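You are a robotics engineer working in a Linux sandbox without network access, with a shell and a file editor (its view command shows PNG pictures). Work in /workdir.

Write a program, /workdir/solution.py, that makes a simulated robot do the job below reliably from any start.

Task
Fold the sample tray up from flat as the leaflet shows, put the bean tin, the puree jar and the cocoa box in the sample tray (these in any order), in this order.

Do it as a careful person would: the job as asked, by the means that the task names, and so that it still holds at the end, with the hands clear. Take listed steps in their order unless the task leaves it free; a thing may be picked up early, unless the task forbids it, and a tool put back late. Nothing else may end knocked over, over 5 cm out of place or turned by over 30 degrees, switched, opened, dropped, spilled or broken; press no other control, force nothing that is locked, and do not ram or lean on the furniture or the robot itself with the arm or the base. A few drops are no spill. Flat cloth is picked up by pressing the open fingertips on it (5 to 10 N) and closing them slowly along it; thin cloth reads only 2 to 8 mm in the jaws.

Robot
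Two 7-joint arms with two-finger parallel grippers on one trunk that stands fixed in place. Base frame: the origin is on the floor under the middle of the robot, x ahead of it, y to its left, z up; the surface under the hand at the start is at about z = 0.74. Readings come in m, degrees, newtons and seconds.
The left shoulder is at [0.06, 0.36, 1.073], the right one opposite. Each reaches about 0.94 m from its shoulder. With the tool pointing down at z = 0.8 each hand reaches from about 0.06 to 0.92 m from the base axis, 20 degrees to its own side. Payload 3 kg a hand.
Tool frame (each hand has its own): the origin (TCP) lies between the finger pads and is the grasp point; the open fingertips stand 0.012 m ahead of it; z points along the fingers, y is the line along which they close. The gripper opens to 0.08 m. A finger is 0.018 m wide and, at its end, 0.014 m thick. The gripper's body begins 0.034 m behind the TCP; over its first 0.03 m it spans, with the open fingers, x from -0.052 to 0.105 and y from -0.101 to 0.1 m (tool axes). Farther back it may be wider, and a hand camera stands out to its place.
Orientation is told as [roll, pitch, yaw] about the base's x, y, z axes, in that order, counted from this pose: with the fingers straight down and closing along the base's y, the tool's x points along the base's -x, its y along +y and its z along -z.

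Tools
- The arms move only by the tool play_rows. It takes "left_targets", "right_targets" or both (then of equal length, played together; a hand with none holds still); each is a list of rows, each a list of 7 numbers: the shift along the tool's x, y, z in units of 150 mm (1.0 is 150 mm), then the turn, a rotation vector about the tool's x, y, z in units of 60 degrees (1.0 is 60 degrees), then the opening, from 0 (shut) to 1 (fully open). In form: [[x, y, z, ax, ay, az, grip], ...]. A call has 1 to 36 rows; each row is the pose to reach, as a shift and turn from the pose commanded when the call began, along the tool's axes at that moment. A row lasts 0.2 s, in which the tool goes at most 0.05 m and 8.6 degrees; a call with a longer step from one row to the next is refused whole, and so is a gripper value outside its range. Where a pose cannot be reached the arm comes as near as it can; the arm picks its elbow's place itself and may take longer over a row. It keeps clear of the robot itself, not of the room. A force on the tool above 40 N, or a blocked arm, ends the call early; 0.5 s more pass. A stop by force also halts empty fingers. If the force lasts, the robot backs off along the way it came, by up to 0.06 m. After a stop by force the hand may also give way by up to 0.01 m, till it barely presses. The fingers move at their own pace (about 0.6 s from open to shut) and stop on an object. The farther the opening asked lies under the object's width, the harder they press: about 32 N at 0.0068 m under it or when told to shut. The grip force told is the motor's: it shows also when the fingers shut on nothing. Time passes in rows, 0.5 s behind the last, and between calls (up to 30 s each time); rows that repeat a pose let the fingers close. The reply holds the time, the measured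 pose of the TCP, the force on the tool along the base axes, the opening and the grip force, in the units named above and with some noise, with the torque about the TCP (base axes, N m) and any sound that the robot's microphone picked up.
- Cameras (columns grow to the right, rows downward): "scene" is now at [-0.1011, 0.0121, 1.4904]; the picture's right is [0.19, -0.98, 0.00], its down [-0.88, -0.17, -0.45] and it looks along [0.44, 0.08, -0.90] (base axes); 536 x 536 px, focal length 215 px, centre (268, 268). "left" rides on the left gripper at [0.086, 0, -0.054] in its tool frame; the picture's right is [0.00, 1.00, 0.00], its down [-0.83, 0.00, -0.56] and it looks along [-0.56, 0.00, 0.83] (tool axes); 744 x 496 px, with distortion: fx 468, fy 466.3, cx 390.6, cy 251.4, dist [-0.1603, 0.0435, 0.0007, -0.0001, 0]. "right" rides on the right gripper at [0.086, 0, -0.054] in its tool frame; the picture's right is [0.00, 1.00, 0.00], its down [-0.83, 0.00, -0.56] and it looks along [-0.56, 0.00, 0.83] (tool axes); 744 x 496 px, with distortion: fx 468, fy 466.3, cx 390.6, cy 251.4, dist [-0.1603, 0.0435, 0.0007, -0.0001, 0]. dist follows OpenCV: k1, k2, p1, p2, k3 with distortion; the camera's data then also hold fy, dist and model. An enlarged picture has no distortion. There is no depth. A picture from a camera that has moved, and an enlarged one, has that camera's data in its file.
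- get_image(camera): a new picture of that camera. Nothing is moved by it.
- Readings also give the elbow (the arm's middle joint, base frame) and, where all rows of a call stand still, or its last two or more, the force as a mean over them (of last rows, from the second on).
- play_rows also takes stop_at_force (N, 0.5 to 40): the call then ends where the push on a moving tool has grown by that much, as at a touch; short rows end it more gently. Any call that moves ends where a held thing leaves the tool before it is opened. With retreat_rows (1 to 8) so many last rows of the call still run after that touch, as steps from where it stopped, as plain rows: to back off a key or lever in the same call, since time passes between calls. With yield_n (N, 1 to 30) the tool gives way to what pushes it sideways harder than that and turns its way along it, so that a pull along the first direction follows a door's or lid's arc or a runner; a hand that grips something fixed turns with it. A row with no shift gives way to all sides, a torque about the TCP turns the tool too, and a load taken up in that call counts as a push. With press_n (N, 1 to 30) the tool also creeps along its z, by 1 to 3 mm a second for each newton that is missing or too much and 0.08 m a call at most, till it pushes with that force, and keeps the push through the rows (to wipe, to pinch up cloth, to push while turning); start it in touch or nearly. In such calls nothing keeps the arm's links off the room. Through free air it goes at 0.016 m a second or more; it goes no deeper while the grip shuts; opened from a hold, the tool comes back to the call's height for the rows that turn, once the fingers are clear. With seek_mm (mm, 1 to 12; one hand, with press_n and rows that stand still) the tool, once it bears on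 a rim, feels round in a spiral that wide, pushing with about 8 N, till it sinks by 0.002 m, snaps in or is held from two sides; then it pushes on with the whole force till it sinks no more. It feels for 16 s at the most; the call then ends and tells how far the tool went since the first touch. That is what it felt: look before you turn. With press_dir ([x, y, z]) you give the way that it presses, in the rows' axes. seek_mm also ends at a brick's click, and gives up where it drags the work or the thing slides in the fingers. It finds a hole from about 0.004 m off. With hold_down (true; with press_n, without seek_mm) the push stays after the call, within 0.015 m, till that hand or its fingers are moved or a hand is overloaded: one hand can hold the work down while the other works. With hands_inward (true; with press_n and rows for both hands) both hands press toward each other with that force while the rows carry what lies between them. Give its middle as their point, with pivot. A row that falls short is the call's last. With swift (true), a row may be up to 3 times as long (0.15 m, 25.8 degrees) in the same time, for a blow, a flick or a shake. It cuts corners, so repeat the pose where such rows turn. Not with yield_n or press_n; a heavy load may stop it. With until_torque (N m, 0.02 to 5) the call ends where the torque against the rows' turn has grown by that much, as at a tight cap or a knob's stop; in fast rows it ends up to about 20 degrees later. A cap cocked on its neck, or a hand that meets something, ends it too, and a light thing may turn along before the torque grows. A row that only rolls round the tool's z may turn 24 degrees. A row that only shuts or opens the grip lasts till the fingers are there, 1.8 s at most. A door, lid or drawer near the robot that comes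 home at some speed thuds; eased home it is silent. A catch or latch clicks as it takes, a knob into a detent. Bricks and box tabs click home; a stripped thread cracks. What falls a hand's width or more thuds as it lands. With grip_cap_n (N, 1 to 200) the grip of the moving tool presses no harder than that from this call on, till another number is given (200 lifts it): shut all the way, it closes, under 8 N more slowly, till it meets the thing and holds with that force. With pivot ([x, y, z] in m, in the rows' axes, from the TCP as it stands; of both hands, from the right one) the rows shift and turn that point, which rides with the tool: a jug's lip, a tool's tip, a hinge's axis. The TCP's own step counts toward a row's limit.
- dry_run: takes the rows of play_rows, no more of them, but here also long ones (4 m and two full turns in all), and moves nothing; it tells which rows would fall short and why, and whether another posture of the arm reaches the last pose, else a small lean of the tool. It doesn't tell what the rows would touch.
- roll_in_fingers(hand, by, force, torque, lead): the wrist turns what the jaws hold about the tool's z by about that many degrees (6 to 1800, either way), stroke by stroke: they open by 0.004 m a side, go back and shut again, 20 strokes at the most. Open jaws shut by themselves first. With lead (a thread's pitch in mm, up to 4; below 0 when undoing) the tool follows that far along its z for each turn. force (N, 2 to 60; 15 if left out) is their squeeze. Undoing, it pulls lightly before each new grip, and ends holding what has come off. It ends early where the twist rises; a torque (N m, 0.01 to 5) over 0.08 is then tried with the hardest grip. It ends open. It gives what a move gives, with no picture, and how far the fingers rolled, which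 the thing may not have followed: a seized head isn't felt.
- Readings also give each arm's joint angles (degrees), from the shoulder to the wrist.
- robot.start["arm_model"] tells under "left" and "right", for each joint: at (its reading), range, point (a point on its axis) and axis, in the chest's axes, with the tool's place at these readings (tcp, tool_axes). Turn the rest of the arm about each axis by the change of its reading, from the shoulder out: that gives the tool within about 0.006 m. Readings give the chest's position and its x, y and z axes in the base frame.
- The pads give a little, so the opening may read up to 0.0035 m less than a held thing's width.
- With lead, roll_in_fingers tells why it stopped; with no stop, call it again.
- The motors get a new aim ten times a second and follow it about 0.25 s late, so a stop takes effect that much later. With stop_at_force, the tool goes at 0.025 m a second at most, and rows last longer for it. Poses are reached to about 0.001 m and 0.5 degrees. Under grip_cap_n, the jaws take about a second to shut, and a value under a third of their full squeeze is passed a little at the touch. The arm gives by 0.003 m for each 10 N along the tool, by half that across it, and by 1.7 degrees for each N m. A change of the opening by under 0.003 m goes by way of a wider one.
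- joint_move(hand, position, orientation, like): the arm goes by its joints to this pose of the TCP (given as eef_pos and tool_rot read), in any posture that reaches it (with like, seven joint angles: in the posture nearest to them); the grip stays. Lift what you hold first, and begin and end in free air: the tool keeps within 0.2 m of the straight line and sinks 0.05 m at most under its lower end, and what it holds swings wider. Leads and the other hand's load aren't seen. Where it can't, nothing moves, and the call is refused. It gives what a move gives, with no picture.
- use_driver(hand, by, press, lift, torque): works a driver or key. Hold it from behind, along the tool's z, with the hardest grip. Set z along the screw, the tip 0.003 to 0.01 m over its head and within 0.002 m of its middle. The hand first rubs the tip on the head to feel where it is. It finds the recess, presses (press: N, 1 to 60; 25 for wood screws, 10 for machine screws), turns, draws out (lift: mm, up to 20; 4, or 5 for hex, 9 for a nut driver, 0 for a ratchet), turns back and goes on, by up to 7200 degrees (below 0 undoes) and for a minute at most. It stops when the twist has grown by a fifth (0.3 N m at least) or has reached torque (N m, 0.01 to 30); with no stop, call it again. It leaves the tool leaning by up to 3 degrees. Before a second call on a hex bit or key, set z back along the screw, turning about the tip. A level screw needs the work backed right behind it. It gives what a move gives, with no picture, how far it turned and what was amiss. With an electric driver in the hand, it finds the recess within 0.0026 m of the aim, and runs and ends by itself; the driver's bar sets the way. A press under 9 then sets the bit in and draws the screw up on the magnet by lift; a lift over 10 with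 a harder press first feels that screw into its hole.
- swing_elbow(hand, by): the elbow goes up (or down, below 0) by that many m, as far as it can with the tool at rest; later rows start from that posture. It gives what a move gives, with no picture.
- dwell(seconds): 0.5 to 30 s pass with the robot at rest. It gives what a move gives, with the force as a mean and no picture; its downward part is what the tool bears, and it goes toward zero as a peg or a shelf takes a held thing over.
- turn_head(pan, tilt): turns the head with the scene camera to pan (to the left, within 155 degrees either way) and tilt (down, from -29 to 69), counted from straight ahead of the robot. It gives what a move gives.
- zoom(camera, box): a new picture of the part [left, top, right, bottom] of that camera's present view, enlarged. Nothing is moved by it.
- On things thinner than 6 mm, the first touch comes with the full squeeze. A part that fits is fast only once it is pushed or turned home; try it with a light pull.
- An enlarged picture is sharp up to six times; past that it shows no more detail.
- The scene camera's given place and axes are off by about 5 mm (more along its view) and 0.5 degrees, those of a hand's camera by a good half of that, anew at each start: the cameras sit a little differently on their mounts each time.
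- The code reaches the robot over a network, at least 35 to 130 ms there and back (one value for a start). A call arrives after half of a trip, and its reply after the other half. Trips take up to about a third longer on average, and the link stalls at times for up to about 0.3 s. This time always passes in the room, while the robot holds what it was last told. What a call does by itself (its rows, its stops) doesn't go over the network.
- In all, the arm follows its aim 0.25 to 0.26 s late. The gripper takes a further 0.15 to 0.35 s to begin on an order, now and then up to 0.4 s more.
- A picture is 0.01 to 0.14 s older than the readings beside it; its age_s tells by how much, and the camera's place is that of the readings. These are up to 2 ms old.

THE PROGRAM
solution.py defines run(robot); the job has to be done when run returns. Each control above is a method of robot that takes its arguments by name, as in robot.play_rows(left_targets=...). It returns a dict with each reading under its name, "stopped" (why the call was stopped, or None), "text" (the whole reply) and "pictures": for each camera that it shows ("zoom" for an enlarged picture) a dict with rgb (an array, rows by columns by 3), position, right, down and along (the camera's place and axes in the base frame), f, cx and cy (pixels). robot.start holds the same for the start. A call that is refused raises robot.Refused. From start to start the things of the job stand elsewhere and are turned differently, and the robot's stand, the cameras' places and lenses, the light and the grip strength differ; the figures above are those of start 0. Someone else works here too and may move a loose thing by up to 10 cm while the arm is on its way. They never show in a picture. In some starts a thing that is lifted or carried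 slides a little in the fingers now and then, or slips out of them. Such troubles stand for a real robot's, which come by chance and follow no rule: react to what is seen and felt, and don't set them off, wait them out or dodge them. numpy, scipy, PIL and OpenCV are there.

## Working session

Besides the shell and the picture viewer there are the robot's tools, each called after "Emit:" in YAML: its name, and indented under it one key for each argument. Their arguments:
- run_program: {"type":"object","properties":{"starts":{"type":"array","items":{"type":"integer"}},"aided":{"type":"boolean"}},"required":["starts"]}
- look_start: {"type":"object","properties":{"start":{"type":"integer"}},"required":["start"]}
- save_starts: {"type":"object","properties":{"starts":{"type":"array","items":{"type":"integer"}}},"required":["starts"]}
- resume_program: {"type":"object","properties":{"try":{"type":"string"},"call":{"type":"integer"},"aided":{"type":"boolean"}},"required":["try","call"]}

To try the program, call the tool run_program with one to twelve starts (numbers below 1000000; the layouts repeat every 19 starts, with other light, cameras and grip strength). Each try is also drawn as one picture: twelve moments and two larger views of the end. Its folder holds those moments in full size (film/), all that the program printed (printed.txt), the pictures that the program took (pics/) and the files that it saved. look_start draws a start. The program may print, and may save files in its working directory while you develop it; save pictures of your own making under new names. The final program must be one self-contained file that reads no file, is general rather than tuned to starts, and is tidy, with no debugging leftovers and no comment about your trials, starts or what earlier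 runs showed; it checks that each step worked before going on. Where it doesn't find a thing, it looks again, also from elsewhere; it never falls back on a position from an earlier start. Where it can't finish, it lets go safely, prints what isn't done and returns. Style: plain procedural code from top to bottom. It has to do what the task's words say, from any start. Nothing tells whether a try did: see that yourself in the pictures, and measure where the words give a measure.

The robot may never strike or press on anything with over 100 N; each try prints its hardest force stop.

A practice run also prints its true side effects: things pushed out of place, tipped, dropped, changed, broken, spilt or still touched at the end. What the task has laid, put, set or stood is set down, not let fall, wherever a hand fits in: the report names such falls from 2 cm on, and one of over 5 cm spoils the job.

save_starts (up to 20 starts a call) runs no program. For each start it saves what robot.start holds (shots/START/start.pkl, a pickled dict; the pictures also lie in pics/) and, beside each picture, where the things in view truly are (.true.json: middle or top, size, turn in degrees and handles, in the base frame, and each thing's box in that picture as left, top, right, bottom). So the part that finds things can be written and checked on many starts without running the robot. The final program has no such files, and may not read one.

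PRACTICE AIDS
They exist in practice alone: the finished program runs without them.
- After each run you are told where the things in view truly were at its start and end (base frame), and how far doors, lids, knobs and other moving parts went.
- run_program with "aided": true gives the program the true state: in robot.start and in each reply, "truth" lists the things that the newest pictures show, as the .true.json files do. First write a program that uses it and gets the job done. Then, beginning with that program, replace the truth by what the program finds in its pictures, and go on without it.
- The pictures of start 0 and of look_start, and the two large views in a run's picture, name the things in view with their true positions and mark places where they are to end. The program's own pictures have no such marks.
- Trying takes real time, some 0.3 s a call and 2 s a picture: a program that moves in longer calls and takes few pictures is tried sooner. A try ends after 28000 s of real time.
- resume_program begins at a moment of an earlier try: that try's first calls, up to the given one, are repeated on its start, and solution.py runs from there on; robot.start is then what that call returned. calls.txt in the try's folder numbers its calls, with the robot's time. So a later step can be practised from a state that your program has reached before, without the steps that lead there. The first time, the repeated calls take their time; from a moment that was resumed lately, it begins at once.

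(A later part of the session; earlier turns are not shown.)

Emit:
run_program:
  starts: [2006,2007,2008,2009,2010,2011,2012,2013,2014,2015]
  aided: false

```text
start 2006: the program ran to its end; ended at 1261 s after 655 calls; force stops 3, the hardest at 43 N; side effects: none; picture: runs/069_start2006/film.png
truly, at the start (base frame, m): sample tray middle [0.428, -0.052, 0.741], turned -68.0 degrees; bean tin middle [0.382, 0.252, 0.765], turned 163.0 degrees; sample tray inside top [0.432, -0.051, 0.742], turned -68.0 degrees; puree jar middle [0.579, -0.343, 0.764], turned -89.0 degrees; cocoa box middle [0.406, -0.348, 0.763], turned -90.0 degrees; sample tray left back ear middle [0.463, 0.106, 0.741], turned to 0.0 degrees (shut 90.0, open 0.0); sample tray back wall middle [0.516, -0.016, 0.741], turned to 0.0 degrees (shut 90.0, open 0.0); sample tray right inner wall middle [0.503, -0.233, 0.741], turned to 0.0 degrees (shut 90.0, open 0.0); leaflet middle [0.731, -0.115, 0.873], turned -86.0 degrees; sample tray left outer wall middle [0.377, 0.072, 0.741], turned to 0.0 degrees (shut 90.0, open 0.0); sample tray right wall top middle [0.491, -0.205, 0.741], turned to 0.0 degrees (shut 90.0, open 0.0); sample tray left wall top middle [0.365, 0.101, 0.741], turned to 0.0 degrees (shut 90.0, open 0.0); sample tray left inner wall middle [0.353, 0.129, 0.741], turned to 0.0 degrees (shut 90.0, open 0.0); sample tray right outer wall middle [0.48, -0.177, 0.741], turned to 0.0 degrees (shut 90.0, open 0.0); espresso cup middle [0.81, 0.21, 0.768], turned -10.0 degrees; sample tray right front ear middle [0.393, -0.211, 0.741], turned to 0.0 degrees (shut 90.0, open 0.0)
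truly, at the end (base frame, m): sample tray middle [0.416, -0.009, 0.741], turned -90.0 degrees; bean tin middle [0.413, 0.047, 0.767], turned 73.0 degrees; sample tray inside top [0.42, -0.009, 0.742], turned -90.0 degrees; puree jar middle [0.417, -0.07, 0.766], turned -44.0 degrees; cocoa box middle [0.416, -0.01, 0.765], turned 0.0 degrees
truly, parts that move: sample tray left back ear turns from 90 (shut) to 0 (open) degrees: 0 at the start, -25.1 to 145.8 on the way, 89.6 at the end; sample tray back wall turns from 90 (shut) to 0 (open) degrees: 0 at the start, 0 to 148.1 on the way, 86.4 at the end; sample tray right inner wall turns from 90 (shut) to 0 (open) degrees: 0 at the start, 0 to 136.7 on the way, 92 at the end; sample tray left outer wall turns from 90 (shut) to 0 (open) degrees: 0 at the start, -0.1 to 90.4 on the way, 89.5 at the end; sample tray right wall top turns from 90 (shut) to 0 (open) degrees: 0 at the start, 0 to 89.1 on the way, 87.3 at the end; sample tray left wall top turns from 90 (shut) to 0 (open) degrees: 0 at the start, -0.2 to 95.3 on the way, 89.2 at the end; sample tray left inner wall turns from 90 (shut) to 0 (open) degrees: 0 at the start, -0.4 to 114.1 on the way, 91.1 at the end; sample tray right outer wall turns from 90 (shut) to 0 (open) degrees: 0 at the start, 0 to 90.6 on the way, 89.5 at the end
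Trying to lock the left end wall: stopped in row 3 (left hand): the force on the tool passed its limit at 40 N (the readings are from after the stop); the commanded pose is now the measured one.
Trying to lock the left end wall: the end wall is not folded between the fingers.
Trying to lock the left end wall: the end wall is not folded between the fingers.
Trying to lock the left end wall: stopped in row 34 (left hand): the force on the tool passed its limit at 43 N (the readings are from after the stop); the commanded pose is now the measured one.
The tray is folded, and all three things stand in it.

start 2007: the program ran to its end; ended at 1088 s after 552 calls; force stops 0; side effects: none; picture: runs/069_start2007/film.png
truly, at the start (base frame, m): sample tray middle [0.377, 0.101, 0.741], turned -115.0 degrees; bean tin middle [0.361, 0.552, 0.765], turned -158.0 degrees; sample tray inside top [0.381, 0.099, 0.742], turned -115.0 degrees; puree jar middle [0.581, -0.111, 0.764], turned 69.0 degrees; cocoa box middle [0.552, -0.237, 0.763], turned 139.0 degrees; sample tray left inner wall middle [0.46, 0.278, 0.741], turned to 0.0 degrees (shut 90.0, open 0.0); sample tray left wall top middle [0.447, 0.251, 0.741], turned to 0.0 degrees (shut 90.0, open 0.0); sample tray left outer wall middle [0.434, 0.223, 0.741], turned to 0.0 degrees (shut 90.0, open 0.0); sample tray right back ear middle [0.405, -0.059, 0.741], turned to 0.0 degrees (shut 90.0, open 0.0); sample tray left front ear middle [0.349, 0.261, 0.741], turned to 0.0 degrees (shut 90.0, open 0.0); sample tray left back ear middle [0.518, 0.182, 0.741], turned to 0.0 degrees (shut 90.0, open 0.0); leaflet middle [0.755, 0.02, 0.873], turned -92.0 degrees; sample tray back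 wall middle [0.463, 0.061, 0.741], turned to 0.0 degrees (shut 90.0, open 0.0); sample tray right outer wall middle [0.32, -0.021, 0.741], turned to 0.0 degrees (shut 90.0, open 0.0); sample tray right wall top middle [0.307, -0.049, 0.741], turned to 0.0 degrees (shut 90.0, open 0.0); sample tray right inner wall middle [0.294, -0.076, 0.741], turned to 0.0 degrees (shut 90.0, open 0.0)
truly, at the end (base frame, m): sample tray middle [0.413, 0.001, 0.741], turned -89.0 degrees; bean tin middle [0.413, 0.058, 0.767], turned 112.0 degrees; sample tray inside top [0.417, 0.001, 0.742], turned -89.0 degrees; puree jar middle [0.413, -0.055, 0.766], turned 159.0 degrees; cocoa box middle [0.419, 0.003, 0.765], turned -179.0 degrees
truly, parts that move: sample tray left inner wall turns from 90 (shut) to 0 (open) degrees: 0 at the start, -0.1 to 139 on the way, 91.4 at the end; sample tray left wall top turns from 90 (shut) to 0 (open) degrees: 0 at the start, 0 to 89.1 on the way, 87.8 at the end; sample tray left outer wall turns from 90 (shut) to 0 (open) degrees: 0 at the start, 0 to 90.6 on the way, 89.5 at the end; sample tray right back ear turns from 90 (shut) to 0 (open) degrees: 0 at the start, -26.7 to 151.6 on the way, 89.6 at the end; sample tray left front ear turns from 90 (shut) to 0 (open) degrees: 0 at the start, -26.4 to 146.2 on the way, 89.6 at the end; sample tray left back ear turns from 90 (shut) to 0 (open) degrees: 0 at the start, -26.7 to 144.4 on the way, 89.6 at the end; sample tray back wall turns from 90 (shut) to 0 (open) degrees: 0 at the start, 0 to 148.7 on the way, 87.7 at the end; sample tray right outer wall turns from 90 (shut) to 0 (open) degrees: 0 at the start, 0 to 90.6 on the way, 89.5 at the end
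The tray is folded, and all three things stand in it.

start 2008: the program ran to its end; ended at 993 s after 486 calls; force stops 0; side effects: none; picture: runs/069_start2008/film.png
truly, at the start (base frame, m): sample tray middle [0.695, 0.114, 0.741], turned -122.0 degrees; bean tin middle [0.614, 0.408, 0.765], turned 163.0 degrees; sample tray inside top [0.699, 0.112, 0.742], turned -122.0 degrees; puree jar middle [0.714, -0.269, 0.764], turned 4.0 degrees; cocoa box middle [0.623, -0.42, 0.763], turned 169.0 degrees; sample tray left front ear middle [0.687, 0.276, 0.741], turned to 0.0 degrees (shut 90.0, open 0.0); sample tray front wall middle [0.615, 0.164, 0.741], turned to 0.0 degrees (shut 90.0, open 0.0); sample tray left outer wall middle [0.766, 0.228, 0.741], turned to 0.0 degrees (shut 90.0, open 0.0); sample tray left wall top middle [0.783, 0.254, 0.741], turned to 0.0 degrees (shut 90.0, open 0.0); sample tray left inner wall middle [0.799, 0.28, 0.741], turned to 0.0 degrees (shut 90.0, open 0.0); sample tray right inner wall middle [0.591, -0.052, 0.741], turned to 0.0 degrees (shut 90.0, open 0.0); sample tray right front ear middle [0.546, 0.05, 0.741], turned to 0.0 degrees (shut 90.0, open 0.0); sample tray right back ear middle [0.704, -0.048, 0.741], turned to 0.0 degrees (shut 90.0, open 0.0); sample tray left back ear middle [0.844, 0.177, 0.741], turned to 0.0 degrees (shut 90.0, open 0.0); sample tray right wall top middle [0.607, -0.027, 0.741], turned to 0.0 degrees (shut 90.0, open 0.0); sample tray back wall middle [0.775, 0.063, 0.741], turned to 0.0 degrees (shut 90.0, open 0.0)
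truly, at the end (base frame, m): sample tray middle [0.552, -0.002, 0.741], turned -91.0 degrees; bean tin middle [0.556, 0.058, 0.767], turned 72.0 degrees; sample tray inside top [0.556, -0.002, 0.742], turned -91.0 degrees; puree jar middle [0.553, -0.06, 0.766], turned 93.0 degrees; cocoa box middle [0.554, -0.001, 0.765], turned 178.0 degrees
truly, parts that move: sample tray left front ear turns from 90 (shut) to 0 (open) degrees: 0 at the start, -20.5 to 148.6 on the way, 89.6 at the end; sample tray front wall turns from 90 (shut) to 0 (open) degrees: 0 at the start, 0 to 146.5 on the way, 86.6 at the end; sample tray left outer wall turns from 90 (shut) to 0 (open) degrees: 0 at the start, -0.1 to 90.6 on the way, 89.5 at the end; sample tray left wall top turns from 90 (shut) to 0 (open) degrees: 0 at the start, 0 to 89 on the way, 87.7 at the end; sample tray left inner wall turns from 90 (shut) to 0 (open) degrees: 0 at the start, 0 to 134.7 on the way, 91.6 at the end; sample tray right inner wall turns from 90 (shut) to 0 (open) degrees: 0 at the start, 0 to 137.5 on the way, 92.6 at the end; sample tray right front ear turns from 90 (shut) to 0 (open) degrees: 0 at the start, -20.5 to 146.8 on the way, 89.6 at the end; sample tray right back ear turns from 90 (shut) to 0 (open) degrees: 0 at the start, -25.9 to 145.9 on the way, 89.6 at the end
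The tray is folded, and all three things stand in it.

start 2009: the program ran to its end; ended at 978 s after 513 calls; force stops 3, the hardest at 40 N; side effects: none; picture: runs/069_start2009/film.png
truly, at the start (base frame, m): sample tray middle [0.44, -0.135, 0.741], turned -118.0 degrees; bean tin middle [0.483, 0.3, 0.765], turned -62.0 degrees; sample tray inside top [0.444, -0.137, 0.742], turned -118.0 degrees; puree jar middle [0.641, -0.202, 0.764], turned -48.0 degrees; cocoa box middle [0.633, -0.317, 0.763], turned -119.0 degrees; sample tray left inner wall middle [0.532, 0.038, 0.741], turned to 0.0 degrees (shut 90.0, open 0.0); sample tray left wall top middle [0.517, 0.011, 0.741], turned to 0.0 degrees (shut 90.0, open 0.0); sample tray right back ear middle [0.461, -0.296, 0.741], turned to 0.0 degrees (shut 90.0, open 0.0); sample tray left outer wall middle [0.503, -0.017, 0.741], turned to 0.0 degrees (shut 90.0, open 0.0); sample tray left front ear middle [0.42, 0.025, 0.741], turned to 0.0 degrees (shut 90.0, open 0.0); sample tray right inner wall middle [0.349, -0.309, 0.741], turned to 0.0 degrees (shut 90.0, open 0.0); sample tray left back ear middle [0.585, -0.061, 0.741], turned to 0.0 degrees (shut 90.0, open 0.0); sample tray right outer wall middle [0.378, -0.254, 0.741], turned to 0.0 degrees (shut 90.0, open 0.0); sample tray back wall middle [0.524, -0.18, 0.741], turned to 0.0 degrees (shut 90.0, open 0.0); leaflet middle [0.808, -0.039, 0.873], turned -84.0 degrees; sample tray front wall middle [0.357, -0.091, 0.741], turned to 0.0 degrees (shut 90.0, open 0.0)
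truly, at the end (base frame, m): sample tray middle [0.465, -0.021, 0.741], turned -90.0 degrees; bean tin middle [0.464, 0.037, 0.767], turned -152.0 degrees; sample tray inside top [0.469, -0.021, 0.742], turned -90.0 degrees; puree jar middle [0.47, -0.087, 0.766], turned 57.0 degrees; cocoa box middle [0.463, -0.019, 0.765], turned -180.0 degrees
truly, parts that move: sample tray left inner wall turns from 90 (shut) to 0 (open) degrees: 0 at the start, 0 to 134.5 on the way, 91.7 at the end; sample tray left wall top turns from 90 (shut) to 0 (open) degrees: 0 at the start, -0.3 to 88.9 on the way, 87.6 at the end; sample tray right back ear turns from 90 (shut) to 0 (open) degrees: 0 at the start, -24.4 to 146.1 on the way, 89.5 at the end; sample tray left outer wall turns from 90 (shut) to 0 (open) degrees: 0 at the start, -0.1 to 90.6 on the way, 89.5 at the end; sample tray left front ear turns from 90 (shut) to 0 (open) degrees: 0 at the start, -21.5 to 146.6 on the way, 89.6 at the end; sample tray right inner wall turns from 90 (shut) to 0 (open) degrees: 0 at the start, 0 to 134.3 on the way, 91.8 at the end; sample tray left back ear turns from 90 (shut) to 0 (open) degrees: 0 at the start, -24.4 to 145 on the way, 89.5 at the end; sample tray right outer wall turns from 90 (shut) to 0 (open) degrees: 0 at the start, 0 to 90.5 on the way, 89.5 at the end
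Moving the blank: stopped in row 6 (right hand): the force on the tool passed its limit at 40 N (the readings are from after the stop); the commanded pose is now the measured one.
Moving the blank: stopped in row 3 (right hand): the force on the tool passed its limit at 40 N (the readings are from after the stop); the commanded pose is now the measured one.
Moving the blank: stopped in row 7 (right hand): the force on the tool passed its limit at 40 N (the readings are from after the stop); the commanded pose is now the measured one.
The tray is folded, and all three things stand in it.

start 2010: the program ran to its end; ended at 950 s after 479 calls; force stops 0; side effects: none; picture: runs/069_start2010/film.png
truly, at the start (base frame, m): sample tray middle [0.69, -0.022, 0.741], turned -87.0 degrees; bean tin middle [0.536, 0.259, 0.765], turned 103.0 degrees; sample tray inside top [0.694, -0.022, 0.742], turned -87.0 degrees; puree jar middle [0.6, -0.26, 0.764], turned -75.0 degrees; cocoa box middle [0.755, -0.298, 0.763], turned -19.0 degrees; sample tray left front ear middle [0.59, 0.105, 0.741], turned to 0.0 degrees (shut 90.0, open 0.0); sample tray left inner wall middle [0.68, 0.173, 0.741], turned to 0.0 degrees (shut 90.0, open 0.0); sample tray left wall top middle [0.682, 0.143, 0.741], turned to 0.0 degrees (shut 90.0, open 0.0); sample tray left outer wall middle [0.683, 0.112, 0.741], turned to 0.0 degrees (shut 90.0, open 0.0); sample tray front wall middle [0.596, -0.027, 0.741], turned to 0.0 degrees (shut 90.0, open 0.0); sample tray left back ear middle [0.776, 0.115, 0.741], turned to 0.0 degrees (shut 90.0, open 0.0); sample tray right front ear middle [0.605, -0.16, 0.741], turned to 0.0 degrees (shut 90.0, open 0.0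); sample tray right inner wall middle [0.701, -0.218, 0.741], turned to 0.0 degrees (shut 90.0, open 0.0); sample tray right wall top middle [0.699, -0.187, 0.741], turned to 0.0 degrees (shut 90.0, open 0.0); sample tray right outer wall middle [0.697, -0.157, 0.741], turned to 0.0 degrees (shut 90.0, open 0.0); sample tray back wall middle [0.785, -0.017, 0.741], turned to 0.0 degrees (shut 90.0, open 0.0)
truly, at the end (base frame, m): sample tray middle [0.615, -0.001, 0.741], turned -91.0 degrees; bean tin middle [0.619, 0.062, 0.767], turned 11.0 degrees; sample tray inside top [0.619, -0.001, 0.742], turned -91.0 degrees; puree jar middle [0.615, -0.06, 0.766], turned 13.0 degrees; cocoa box middle [0.616, -0.001, 0.765], turned -1.0 degrees
truly, parts that move: sample tray left front ear turns from 90 (shut) to 0 (open) degrees: 0 at the start, -23.6 to 149.6 on the way, 89.6 at the end; sample tray left inner wall turns from 90 (shut) to 0 (open) degrees: 0 at the start, 0 to 137.4 on the way, 91.5 at the end; sample tray left wall top turns from 90 (shut) to 0 (open) degrees: 0 at the start, 0 to 89.1 on the way, 87.8 at the end; sample tray left outer wall turns from 90 (shut) to 0 (open) degrees: 0 at the start, -0.1 to 90.6 on the way, 89.5 at the end; sample tray front wall turns from 90 (shut) to 0 (open) degrees: 0 at the start, 0 to 147.6 on the way, 86.4 at the end; sample tray left back ear turns from 90 (shut) to 0 (open) degrees: 0 at the start, -27.7 to 148.4 on the way, 89.6 at the end; sample tray right front ear turns from 90 (shut) to 0 (open) degrees: 0 at the start, -23.6 to 147.8 on the way, 89.6 at the end; sample tray right inner wall turns from 90 (shut) to 0 (open) degrees: 0 at the start, 0 to 135.5 on the way, 92.7 at the end
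The tray is folded, and all three things stand in it.

start 2011: the program ran to its end; ended at 1172 s after 624 calls; force stops 2, the hardest at 40 N; side effects: none; picture: runs/069_start2011/film.png
truly, at the start (base frame, m): sample tray middle [0.379, 0.025, 0.741], turned -118.0 degrees; bean tin middle [0.603, 0.456, 0.765], turned -162.0 degrees; sample tray inside top [0.382, 0.023, 0.742], turned -118.0 degrees; puree jar middle [0.376, -0.235, 0.764], turned -19.0 degrees; cocoa box middle [0.467, -0.286, 0.763], turned 123.0 degrees; leaflet middle [0.706, 0.098, 0.873], turned -102.0 degrees; sample tray left inner wall middle [0.471, 0.198, 0.741], turned to 0.0 degrees (shut 90.0, open 0.0); sample tray left back ear middle [0.524, 0.098, 0.741], turned to 0.0 degrees (shut 90.0, open 0.0); sample tray left outer wall middle [0.442, 0.144, 0.741], turned to 0.0 degrees (shut 90.0, open 0.0); espresso cup middle [0.81, 0.41, 0.768], turned -10.0 degrees; sample tray left front ear middle [0.36, 0.186, 0.741], turned to 0.0 degrees (shut 90.0, open 0.0); sample tray right back ear middle [0.398, -0.136, 0.741], turned to 0.0 degrees (shut 90.0, open 0.0); sample tray back wall middle [0.462, -0.02, 0.741], turned to 0.0 degrees (shut 90.0, open 0.0); sample tray right wall top middle [0.301, -0.121, 0.741], turned to 0.0 degrees (shut 90.0, open 0.0); sample tray right outer wall middle [0.315, -0.093, 0.741], turned to 0.0 degrees (shut 90.0, open 0.0); sample tray right inner wall middle [0.286, -0.147, 0.741], turned to 0.0 degrees (shut 90.0, open 0.0)
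truly, at the end (base frame, m): sample tray middle [0.342, 0.002, 0.741], turned -89.0 degrees; bean tin middle [0.34, 0.055, 0.767], turned 119.0 degrees; sample tray inside top [0.346, 0.002, 0.742], turned -89.0 degrees; puree jar middle [0.345, -0.056, 0.766], turned 74.0 degrees; cocoa box middle [0.341, 0.002, 0.765], turned -178.0 degrees
truly, parts that move: sample tray left inner wall turns from 90 (shut) to 0 (open) degrees: 0 at the start, 0 to 138 on the way, 92.2 at the end; sample tray left back ear turns from 90 (shut) to 0 (open) degrees: 0 at the start, -23.4 to 146.8 on the way, 89.5 at the end; sample tray left outer wall turns from 90 (shut) to 0 (open) degrees: 0 at the start, -0.1 to 90.6 on the way, 89.5 at the end; sample tray left front ear turns from 90 (shut) to 0 (open) degrees: 0 at the start, -27.7 to 147.1 on the way, 89.6 at the end; sample tray right back ear turns from 90 (shut) to 0 (open) degrees: 0 at the start, -23.4 to 148.6 on the way, 89.5 at the end; sample tray back wall turns from 90 (shut) to 0 (open) degrees: 0 at the start, 0 to 147.5 on the way, 86.1 at the end; sample tray right wall top turns from 90 (shut) to 0 (open) degrees: 0 at the start, 0 to 88.3 on the way, 86.8 at the end; sample tray right outer wall turns from 90 (shut) to 0 (open) degrees: 0 at the start, 0 to 90.6 on the way, 89.5 at the end
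Trying to raise the near long wall: stopped in row 3 (right hand): the force on the tool passed its limit at 40 N (the readings are from after the stop); the commanded pose is now the measured one.
Trying to raise the near long wall: stopped in row 2 (right hand): the force on the tool passed its limit at 40 N (the readings are from after the stop); the commanded pose is now the measured one.
Trying to put the puree jar in the tray: the puree jar is not in the fingers.
The tray is folded, and all three things stand in it.

start 2012: the program ran to its end; ended at 1048 s after 557 calls; force stops 2, the hardest at 40 N; side effects: none; picture: runs/069_start2012/film.png
truly, at the start (base frame, m): sample tray middle [0.371, -0.018, 0.741], turned -73.0 degrees; bean tin middle [0.483, 0.367, 0.765], turned -99.0 degrees; sample tray inside top [0.374, -0.017, 0.742], turned -73.0 degrees; puree jar middle [0.37, -0.446, 0.764], turned -91.0 degrees; cocoa box middle [0.625, -0.191, 0.763], turned -2.0 degrees; sample tray left back ear middle [0.421, 0.136, 0.741], turned to 0.0 degrees (shut 90.0, open 0.0); sample tray right inner wall middle [0.428, -0.205, 0.741], turned to 0.0 degrees (shut 90.0, open 0.0); sample tray back wall middle [0.461, 0.009, 0.741], turned to 0.0 degrees (shut 90.0, open 0.0); sample tray right wall top middle [0.419, -0.176, 0.741], turned to 0.0 degrees (shut 90.0, open 0.0); sample tray left outer wall middle [0.331, 0.11, 0.741], turned to 0.0 degrees (shut 90.0, open 0.0); sample tray left wall top middle [0.322, 0.14, 0.741], turned to 0.0 degrees (shut 90.0, open 0.0); sample tray right outer wall middle [0.41, -0.147, 0.741], turned to 0.0 degrees (shut 90.0, open 0.0); sample tray left inner wall middle [0.313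, 0.169, 0.741], turned to 0.0 degrees (shut 90.0, open 0.0); sample tray right front ear middle [0.321, -0.173, 0.741], turned to 0.0 degrees (shut 90.0, open 0.0); sample tray right back ear middle [0.498, -0.118, 0.741], turned to 0.0 degrees (shut 90.0, open 0.0); sample tray left front ear middle [0.243, 0.082, 0.741], turned to 0.0 degrees (shut 90.0, open 0.0)
truly, at the end (base frame, m): sample tray middle [0.437, 0.001, 0.741], turned -90.0 degrees; bean tin middle [0.435, 0.056, 0.767], turned 171.0 degrees; sample tray inside top [0.441, 0.001, 0.742], turned -90.0 degrees; puree jar middle [0.44, -0.061, 0.766], turned -1.0 degrees; cocoa box middle [0.436, 0.002, 0.765], turned 0.0 degrees
truly, parts that move: sample tray left back ear turns from 90 (shut) to 0 (open) degrees: 0 at the start, -24.6 to 148.1 on the way, 89.6 at the end; sample tray right inner wall turns from 90 (shut) to 0 (open) degrees: 0 at the start, 0 to 136.4 on the way, 92.2 at the end; sample tray back wall turns from 90 (shut) to 0 (open) degrees: 0 at the start, 0 to 147.9 on the way, 87.2 at the end; sample tray right wall top turns from 90 (shut) to 0 (open) degrees: 0 at the start, 0 to 88.8 on the way, 87.1 at the end; sample tray left outer wall turns from 90 (shut) to 0 (open) degrees: 0 at the start, -0.1 to 90.6 on the way, 89.5 at the end; sample tray left wall top turns from 90 (shut) to 0 (open) degrees: 0 at the start, 0 to 89.1 on the way, 87.8 at the end; sample tray right outer wall turns from 90 (shut) to 0 (open) degrees: 0 at the start, 0 to 90.6 on the way, 89.5 at the end; sample tray left inner wall turns from 90 (shut) to 0 (open) degrees: 0 at the start, 0 to 139 on the way, 91.4 at the end
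Moving the blank: stopped in row 10 (left hand): the force on the tool passed its limit at 40 N (the readings are from after the stop); the commanded pose is now the measured one.
The tray is folded, and all three things stand in it.

start 2013: the program ran to its end; ended at 970 s after 492 calls; force stops 1, the hardest at 40 N; side effects: none; picture: runs/069_start2013/film.png
truly, at the start (base frame, m): sample tray middle [0.468, 0.157, 0.741], turned -108.0 degrees; bean tin middle [0.628, 0.451, 0.765], turned 137.0 degrees; sample tray inside top [0.472, 0.156, 0.742], turned -108.0 degrees; puree jar middle [0.543, -0.155, 0.764], turned -148.0 degrees; cocoa box middle [0.58, -0.276, 0.763], turned 145.0 degrees; sample tray left wall top middle [0.52, 0.314, 0.741], turned to 0.0 degrees (shut 90.0, open 0.0); sample tray left inner wall middle [0.53, 0.343, 0.741], turned to 0.0 degrees (shut 90.0, open 0.0); sample tray left outer wall middle [0.511, 0.285, 0.741], turned to 0.0 degrees (shut 90.0, open 0.0); sample tray left front ear middle [0.422, 0.313, 0.741], turned to 0.0 degrees (shut 90.0, open 0.0); sample tray left back ear middle [0.598, 0.254, 0.741], turned to 0.0 degrees (shut 90.0, open 0.0); sample tray front wall middle [0.378, 0.187, 0.741], turned to 0.0 degrees (shut 90.0, open 0.0); sample tray back wall middle [0.558, 0.127, 0.741], turned to 0.0 degrees (shut 90.0, open 0.0); leaflet middle [0.873, -0.017, 0.873], turned -86.0 degrees; sample tray right back ear middle [0.515, 0.002, 0.741], turned to 0.0 degrees (shut 90.0, open 0.0); sample tray right outer wall middle [0.426, 0.029, 0.741], turned to 0.0 degrees (shut 90.0, open 0.0); sample tray right front ear middle [0.338, 0.06, 0.741], turned to 0.0 degrees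 (shut 90.0, open 0.0)
truly, at the end (base frame, m): sample tray middle [0.48, 0.008, 0.741], turned -92.0 degrees; bean tin middle [0.483, 0.065, 0.767], turned 45.0 degrees; sample tray inside top [0.484, 0.008, 0.742], turned -92.0 degrees; puree jar middle [0.477, -0.045, 0.766], turned -60.0 degrees; cocoa box middle [0.485, 0.009, 0.765], turned 178.0 degrees
truly, parts that move: sample tray left wall top turns from 90 (shut) to 0 (open) degrees: 0 at the start, 0 to 88.3 on the way, 87 at the end; sample tray left inner wall turns from 90 (shut) to 0 (open) degrees: 0 at the start, 0 to 137.6 on the way, 92.3 at the end; sample tray left outer wall turns from 90 (shut) to 0 (open) degrees: 0 at the start, -0.1 to 90.6 on the way, 89.5 at the end; sample tray left front ear turns from 90 (shut) to 0 (open) degrees: 0 at the start, -14.9 to 149.9 on the way, 89.6 at the end; sample tray left back ear turns from 90 (shut) to 0 (open) degrees: 0 at the start, -26 to 143.4 on the way, 89.6 at the end; sample tray front wall turns from 90 (shut) to 0 (open) degrees: 0 at the start, 0 to 145.1 on the way, 86.8 at the end; sample tray back wall turns from 90 (shut) to 0 (open) degrees: 0 at the start, 0 to 148.4 on the way, 86.8 at the end; sample tray right back ear turns from 90 (shut) to 0 (open) degrees: 0 at the start, -26 to 147.5 on the way, 89.6 at the end
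Moving the blank: stopped in row 5 (left hand): the force on the tool passed its limit at 40 N (the readings are from after the stop); the commanded pose is now the measured one.
The tray is folded, and all three things stand in it.

start 2014: the program ran to its end; ended at 1087 s after 590 calls; force stops 2, the hardest at 40 N; side effects: none; picture: runs/069_start2014/film.png
truly, at the start (base frame, m): sample tray middle [0.496, 0.041, 0.741], turned 84.0 degrees; bean tin middle [0.476, 0.354, 0.765], turned 27.0 degrees; sample tray inside top [0.492, 0.041, 0.742], turned 84.0 degrees; puree jar middle [0.576, -0.257, 0.764], turned 158.0 degrees; cocoa box middle [0.36, -0.274, 0.763], turned -75.0 degrees; sample tray right inner wall middle [0.517, 0.235, 0.741], turned to 0.0 degrees (shut 90.0, open 0.0); sample tray right wall top middle [0.514, 0.205, 0.741], turned to 0.0 degrees (shut 90.0, open 0.0); sample tray right outer wall middle [0.51, 0.175, 0.741], turned to 0.0 degrees (shut 90.0, open 0.0); sample tray right back ear middle [0.418, 0.183, 0.741], turned to 0.0 degrees (shut 90.0, open 0.0); sample tray left inner wall middle [0.474, -0.154, 0.741], turned to 0.0 degrees (shut 90.0, open 0.0); sample tray right front ear middle [0.603, 0.163, 0.741], turned to 0.0 degrees (shut 90.0, open 0.0); sample tray left wall top middle [0.478, -0.123, 0.741], turned to 0.0 degrees (shut 90.0, open 0.0); sample tray left front ear middle [0.574, -0.101, 0.741], turned to 0.0 degrees (shut 90.0, open 0.0); sample tray left outer wall middle [0.481, -0.093, 0.741], turned to 0.0 degrees (shut 90.0, open 0.0); sample tray back wall middle [0.402, 0.051, 0.741], turned to 0.0 degrees (shut 90.0, open 0.0); sample tray front wall middle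 [0.59, 0.031, 0.741], turned to 0.0 degrees (shut 90.0, open 0.0)
truly, at the end (base frame, m): sample tray middle [0.437, -0.008, 0.741], turned 90.0 degrees; bean tin middle [0.437, 0.051, 0.767], turned -62.0 degrees; sample tray inside top [0.433, -0.008, 0.742], turned 90.0 degrees; puree jar middle [0.439, -0.069, 0.766], turned -112.0 degrees; cocoa box middle [0.435, -0.005, 0.765], turned 1.0 degrees
truly, parts that move: sample tray right inner wall turns from 90 (shut) to 0 (open) degrees: 0 at the start, -0.1 to 137.2 on the way, 91.9 at the end; sample tray right wall top turns from 90 (shut) to 0 (open) degrees: 0 at the start, 0 to 88.6 on the way, 87.4 at the end; sample tray right outer wall turns from 90 (shut) to 0 (open) degrees: 0 at the start, -0.1 to 90.6 on the way, 89.5 at the end; sample tray right back ear turns from 90 (shut) to 0 (open) degrees: 0 at the start, -26.8 to 149.1 on the way, 89.6 at the end; sample tray left inner wall turns from 90 (shut) to 0 (open) degrees: 0 at the start, 0 to 136.9 on the way, 92.4 at the end; sample tray right front ear turns from 90 (shut) to 0 (open) degrees: 0 at the start, -27.7 to 143.3 on the way, 89.6 at the end; sample tray left wall top turns from 90 (shut) to 0 (open) degrees: 0 at the start, -0.3 to 88.4 on the way, 86.8 at the end; sample tray left front ear turns from 90 (shut) to 0 (open) degrees: 0 at the start, -27.7 to 144 on the way, 89.6 at the end
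Trying to lock the left end wall: stopped in row 3 (left hand): the force on the tool passed its limit at 40 N (the readings are from after the stop); the commanded pose is now the measured one.
The tray is folded, and all three things stand in it.

start 2015: the program ran to its end; ended at 984 s after 486 calls; force stops 0; side effects: none; picture: runs/069_start2015/film.png
truly, at the start (base frame, m): sample tray middle [0.519, 0.003, 0.741], turned -58.0 degrees; bean tin middle [0.497, 0.425, 0.765], turned 161.0 degrees; sample tray inside top [0.522, 0.005, 0.742], turned -58.0 degrees; puree jar middle [0.513, -0.305, 0.764], turned 155.0 degrees; cocoa box middle [0.407, -0.384, 0.763], turned -166.0 degrees; sample tray right front ear middle [0.511, -0.159, 0.741], turned to 0.0 degrees (shut 90.0, open 0.0); sample tray right inner wall middle [0.623, -0.163, 0.741], turned to 0.0 degrees (shut 90.0, open 0.0); sample tray right wall top middle [0.607, -0.138, 0.741], turned to 0.0 degrees (shut 90.0, open 0.0); sample tray left back ear middle [0.527, 0.164, 0.741], turned to 0.0 degrees (shut 90.0, open 0.0); sample tray left inner wall middle [0.415, 0.168, 0.741], turned to 0.0 degrees (shut 90.0, open 0.0); sample tray left wall top middle [0.431, 0.143, 0.741], turned to 0.0 degrees (shut 90.0, open 0.0); sample tray left outer wall middle [0.448, 0.117, 0.741], turned to 0.0 degrees (shut 90.0, open 0.0); sample tray right outer wall middle [0.59, -0.111, 0.741], turned to 0.0 degrees (shut 90.0, open 0.0); sample tray left front ear middle [0.37, 0.066, 0.741], turned to 0.0 degrees (shut 90.0, open 0.0); sample tray back wall middle [0.599, 0.053, 0.741], turned to 0.0 degrees (shut 90.0, open 0.0); sample tray front wall middle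 [0.439, -0.048, 0.741], turned to 0.0 degrees (shut 90.0, open 0.0)
truly, at the end (base frame, m): sample tray middle [0.435, -0.001, 0.741], turned -90.0 degrees; bean tin middle [0.437, 0.057, 0.767], turned 71.0 degrees; sample tray inside top [0.439, -0.001, 0.742], turned -90.0 degrees; puree jar middle [0.436, -0.06, 0.766], turned -115.0 degrees; cocoa box middle [0.438, -0.001, 0.765], turned 180.0 degrees
truly, parts that move: sample tray right front ear turns from 90 (shut) to 0 (open) degrees: 0 at the start, -21.1 to 147.7 on the way, 89.6 at the end; sample tray right inner wall turns from 90 (shut) to 0 (open) degrees: 0 at the start, 0 to 136.2 on the way, 91.5 at the end; sample tray right wall top turns from 90 (shut) to 0 (open) degrees: 0 at the start, 0 to 89.2 on the way, 87.8 at the end; sample tray left back ear turns from 90 (shut) to 0 (open) degrees: 0 at the start, -26.2 to 147.2 on the way, 89.6 at the end; sample tray left inner wall turns from 90 (shut) to 0 (open) degrees: 0 at the start, 0 to 138.3 on the way, 91.8 at the end; sample tray left wall top turns from 90 (shut) to 0 (open) degrees: 0 at the start, 0 to 88.7 on the way, 87.5 at the end; sample tray left outer wall turns from 90 (shut) to 0 (open) degrees: 0 at the start, -0.1 to 90.6 on the way, 89.5 at the end; sample tray right outer wall turns from 90 (shut) to 0 (open) degrees: 0 at the start, 0 to 90.6 on the way, 89.5 at the end
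The tray is folded, and all three things stand in it.
```

```bash
cd /workdir && md5sum solution.py dev/final_v2.py && wc solution.py && ls runs | tail -15 && ls runs/069_start2006 && cat dev/mont.py
```

```text
31cb001fe5abc9a915c1695f17ca8708  solution.py
31cb001fe5abc9a915c1695f17ca8708  dev/final_v2.py
 1363  8050 62590 solution.py
067_start1014
067_start1015
067_start1016
067_start1017
068_start1008
069_start2006
069_start2007
069_start2008
069_start2009
069_start2010
069_start2011
069_start2012
069_start2013
069_start2014
069_start2015
calls.txt
film
film.png
pics
printed.txt
solution.py
import sys,glob,os
from PIL import Image,ImageDraw
run=sys.argv[1]
if run=='last': run=sorted(glob.glob('/workdir/runs/*'))[-1]
else: run=glob.glob(f'/workdir/runs/{run}*')[0]
pat=sys.argv[2] if len(sys.argv)>2 else 'zoom'
w=int(sys.argv[3]) if len(sys.argv)>3 else 400
cols=int(sys.argv[4]) if len(sys.argv)>4 else 4
lo=int(sys.argv[5]) if len(sys.argv)>5 else 1
hi=int(sys.argv[6]) if len(sys.argv)>6 else 9999
fs=[f for f in sorted(glob.glob(run+'/pics/*.png')) if any(p in os.path.basename(f) for p in pat.split(',')) and lo<=int(os.path.basename(f).split('_')[0])<=hi]
ims=[Image.open(f) for f in fs]
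ims=[i.resize((w,int(w*i.height/i.width)),Image.LANCZOS) for i in ims]
h=max(i.height for i in ims)
W=Image.new('RGB',(w*min(cols,len(ims)),h*((len(ims)+cols-1)//cols)))
for k,(f,i) in enumerate(zip(fs,ims)):
    ImageDraw.Draw(i).text((3,3),os.path.basename(f)[:-4],fill=(255,255,0)); W.paste(i,(w*(k%cols),h*(k//cols)))
W.save('/tmp/a.png');print(run,len(ims),W.size)
```

View /workdir/runs/069_start2006/film.png

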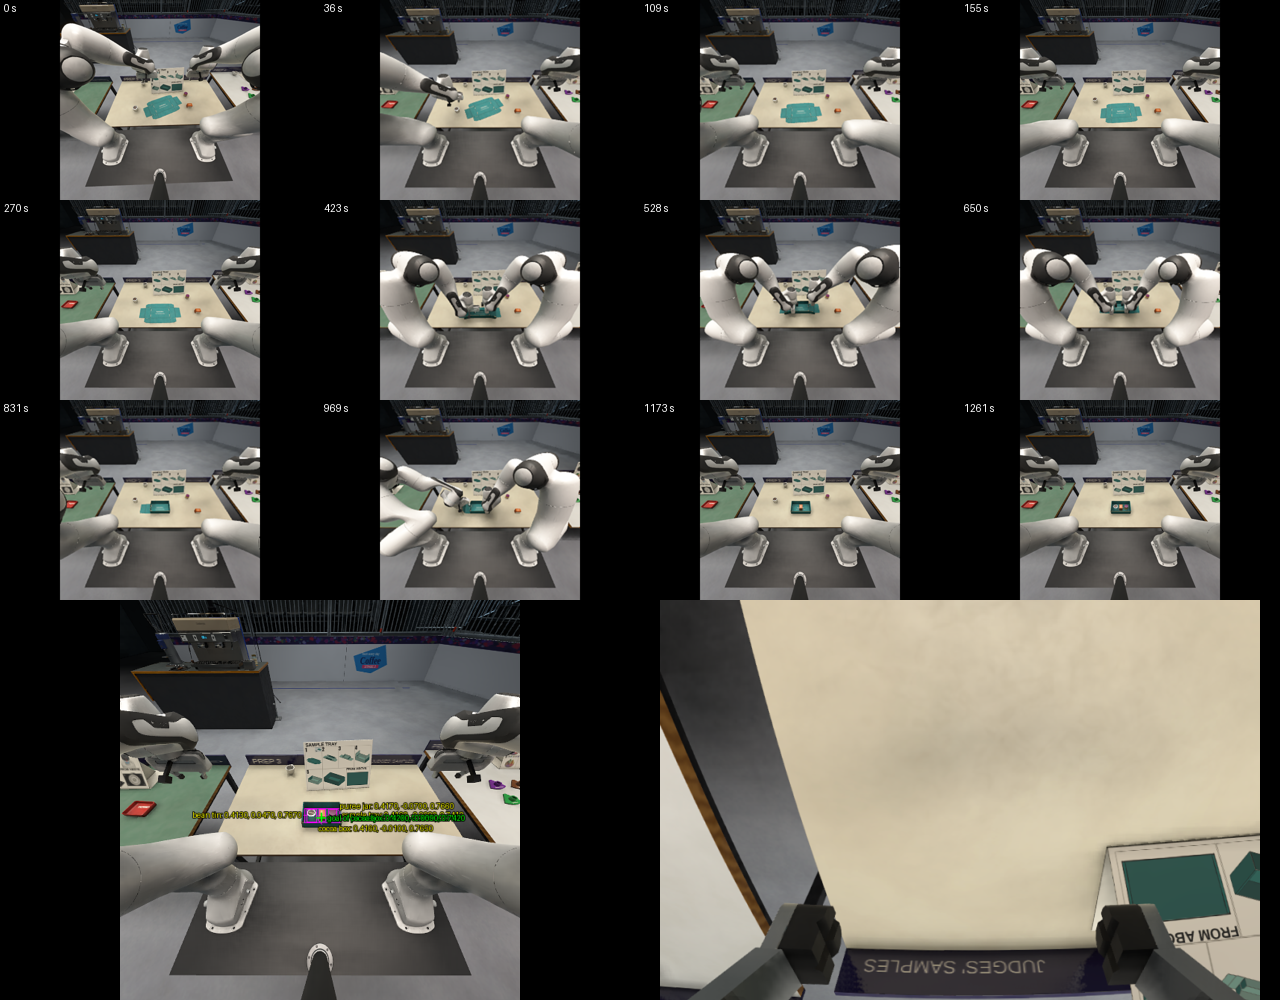

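```bash
cd /workdir && ls runs/069_start2006/film && cat runs/069_start2006/printed.txt | head -80
```

```text
00_0s.png
01_36s.png
02_109s.png
03_155s.png
04_270s.png
05_423s.png
06_528s.png
07_650s.png
08_831s.png
09_969s.png
10_1173s.png
11_1261s.png
Trying to lock the left end wall: stopped in row 3 (left hand): the force on the tool passed its limit at 40 N (the readings are from after the stop); the commanded pose is now the measured one.
Trying to lock the left end wall: the end wall is not folded between the fingers.
Trying to lock the left end wall: the end wall is not folded between the fingers.
Trying to lock the left end wall: stopped in row 34 (left hand): the force on the tool passed its limit at 43 N (the readings are from after the stop); the commanded pose is now the measured one.
The tray is folded, and all three things stand in it.
```

```bash
cd /workdir && for r in runs/069_*; do echo $r $(ls $r/pics/*.png | tail -4 | xargs -n1 basename); done; for r in runs/069_*; do echo == $r; cat $r/printed.txt | cut -c1-170; done
```

```text
runs/069_start2006 686_zoom.png 687_zoom.png 690_right.png 703_left.png
runs/069_start2007 586_zoom.png 587_zoom.png 590_right.png 602_left.png
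runs/069_start2008 515_zoom.png 516_zoom.png 520_right.png 533_left.png
runs/069_start2009 542_zoom.png 543_zoom.png 547_right.png 561_left.png
runs/069_start2010 506_zoom.png 507_zoom.png 511_right.png 524_left.png
runs/069_start2011 654_zoom.png 655_zoom.png 659_right.png 671_left.png
runs/069_start2012 588_zoom.png 589_zoom.png 592_right.png 604_left.png
runs/069_start2013 524_zoom.png 525_zoom.png 529_right.png 542_left.png
runs/069_start2014 618_zoom.png 619_zoom.png 623_right.png 637_left.png
runs/069_start2015 515_zoom.png 516_zoom.png 519_right.png 531_left.png
== runs/069_start2006
Trying to lock the left end wall: stopped in row 3 (left hand): the force on the tool passed its limit at 40 N (the readings are from after the stop); the commanded pose 
Trying to lock the left end wall: the end wall is not folded between the fingers.
Trying to lock the left end wall: the end wall is not folded between the fingers.
Trying to lock the left end wall: stopped in row 34 (left hand): the force on the tool passed its limit at 43 N (the readings are from after the stop); the commanded pose
The tray is folded, and all three things stand in it.
== runs/069_start2007
The tray is folded, and all three things stand in it.
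== runs/069_start2008
The tray is folded, and all three things stand in it.
== runs/069_start2009
Moving the blank: stopped in row 6 (right hand): the force on the tool passed its limit at 40 N (the readings are from after the stop); the commanded pose is now the meas
Moving the blank: stopped in row 3 (right hand): the force on the tool passed its limit at 40 N (the readings are from after the stop); the commanded pose is now the meas
Moving the blank: stopped in row 7 (right hand): the force on the tool passed its limit at 40 N (the readings are from after the stop); the commanded pose is now the meas
The tray is folded, and all three things stand in it.
== runs/069_start2010
The tray is folded, and all three things stand in it.
== runs/069_start2011
Trying to raise the near long wall: stopped in row 3 (right hand): the force on the tool passed its limit at 40 N (the readings are from after the stop); the commanded po
Trying to raise the near long wall: stopped in row 2 (right hand): the force on the tool passed its limit at 40 N (the readings are from after the stop); the commanded po
Trying to put the puree jar in the tray: the puree jar is not in the fingers.
The tray is folded, and all three things stand in it.
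== runs/069_start2012
Moving the blank: stopped in row 10 (left hand): the force on the tool passed its limit at 40 N (the readings are from after the stop); the commanded pose is now the meas
The tray is folded, and all three things stand in it.
== runs/069_start2013
Moving the blank: stopped in row 5 (left hand): the force on the tool passed its limit at 40 N (the readings are from after the stop); the commanded pose is now the measu
The tray is folded, and all three things stand in it.
== runs/069_start2014
Trying to lock the left end wall: stopped in row 3 (left hand): the force on the tool passed its limit at 40 N (the readings are from after the stop); the commanded pose 
The tray is folded, and all three things stand in it.
== runs/069_start2015
The tray is folded, and all three things stand in it.
```

```bash
cd /workdir && python3 - <<'E'
import glob,os
from PIL import Image,ImageDraw
rs=sorted(glob.glob('runs/069_*'))
W=Image.new('RGB',(4*480,3*320))
for k,r in enumerate(rs):
    f=sorted(glob.glob(r+'/pics/*_left.png'))[-1]
    i=Image.open(f).resize((480,320),Image.LANCZOS); ImageDraw.Draw(i).text((3,3),r[-4:],fill=(255,0,0))
    W.paste(i,(480*(k%4),320*(k//4)))
W.save('/tmp/a.png')
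E
```

```text
(no output)
```

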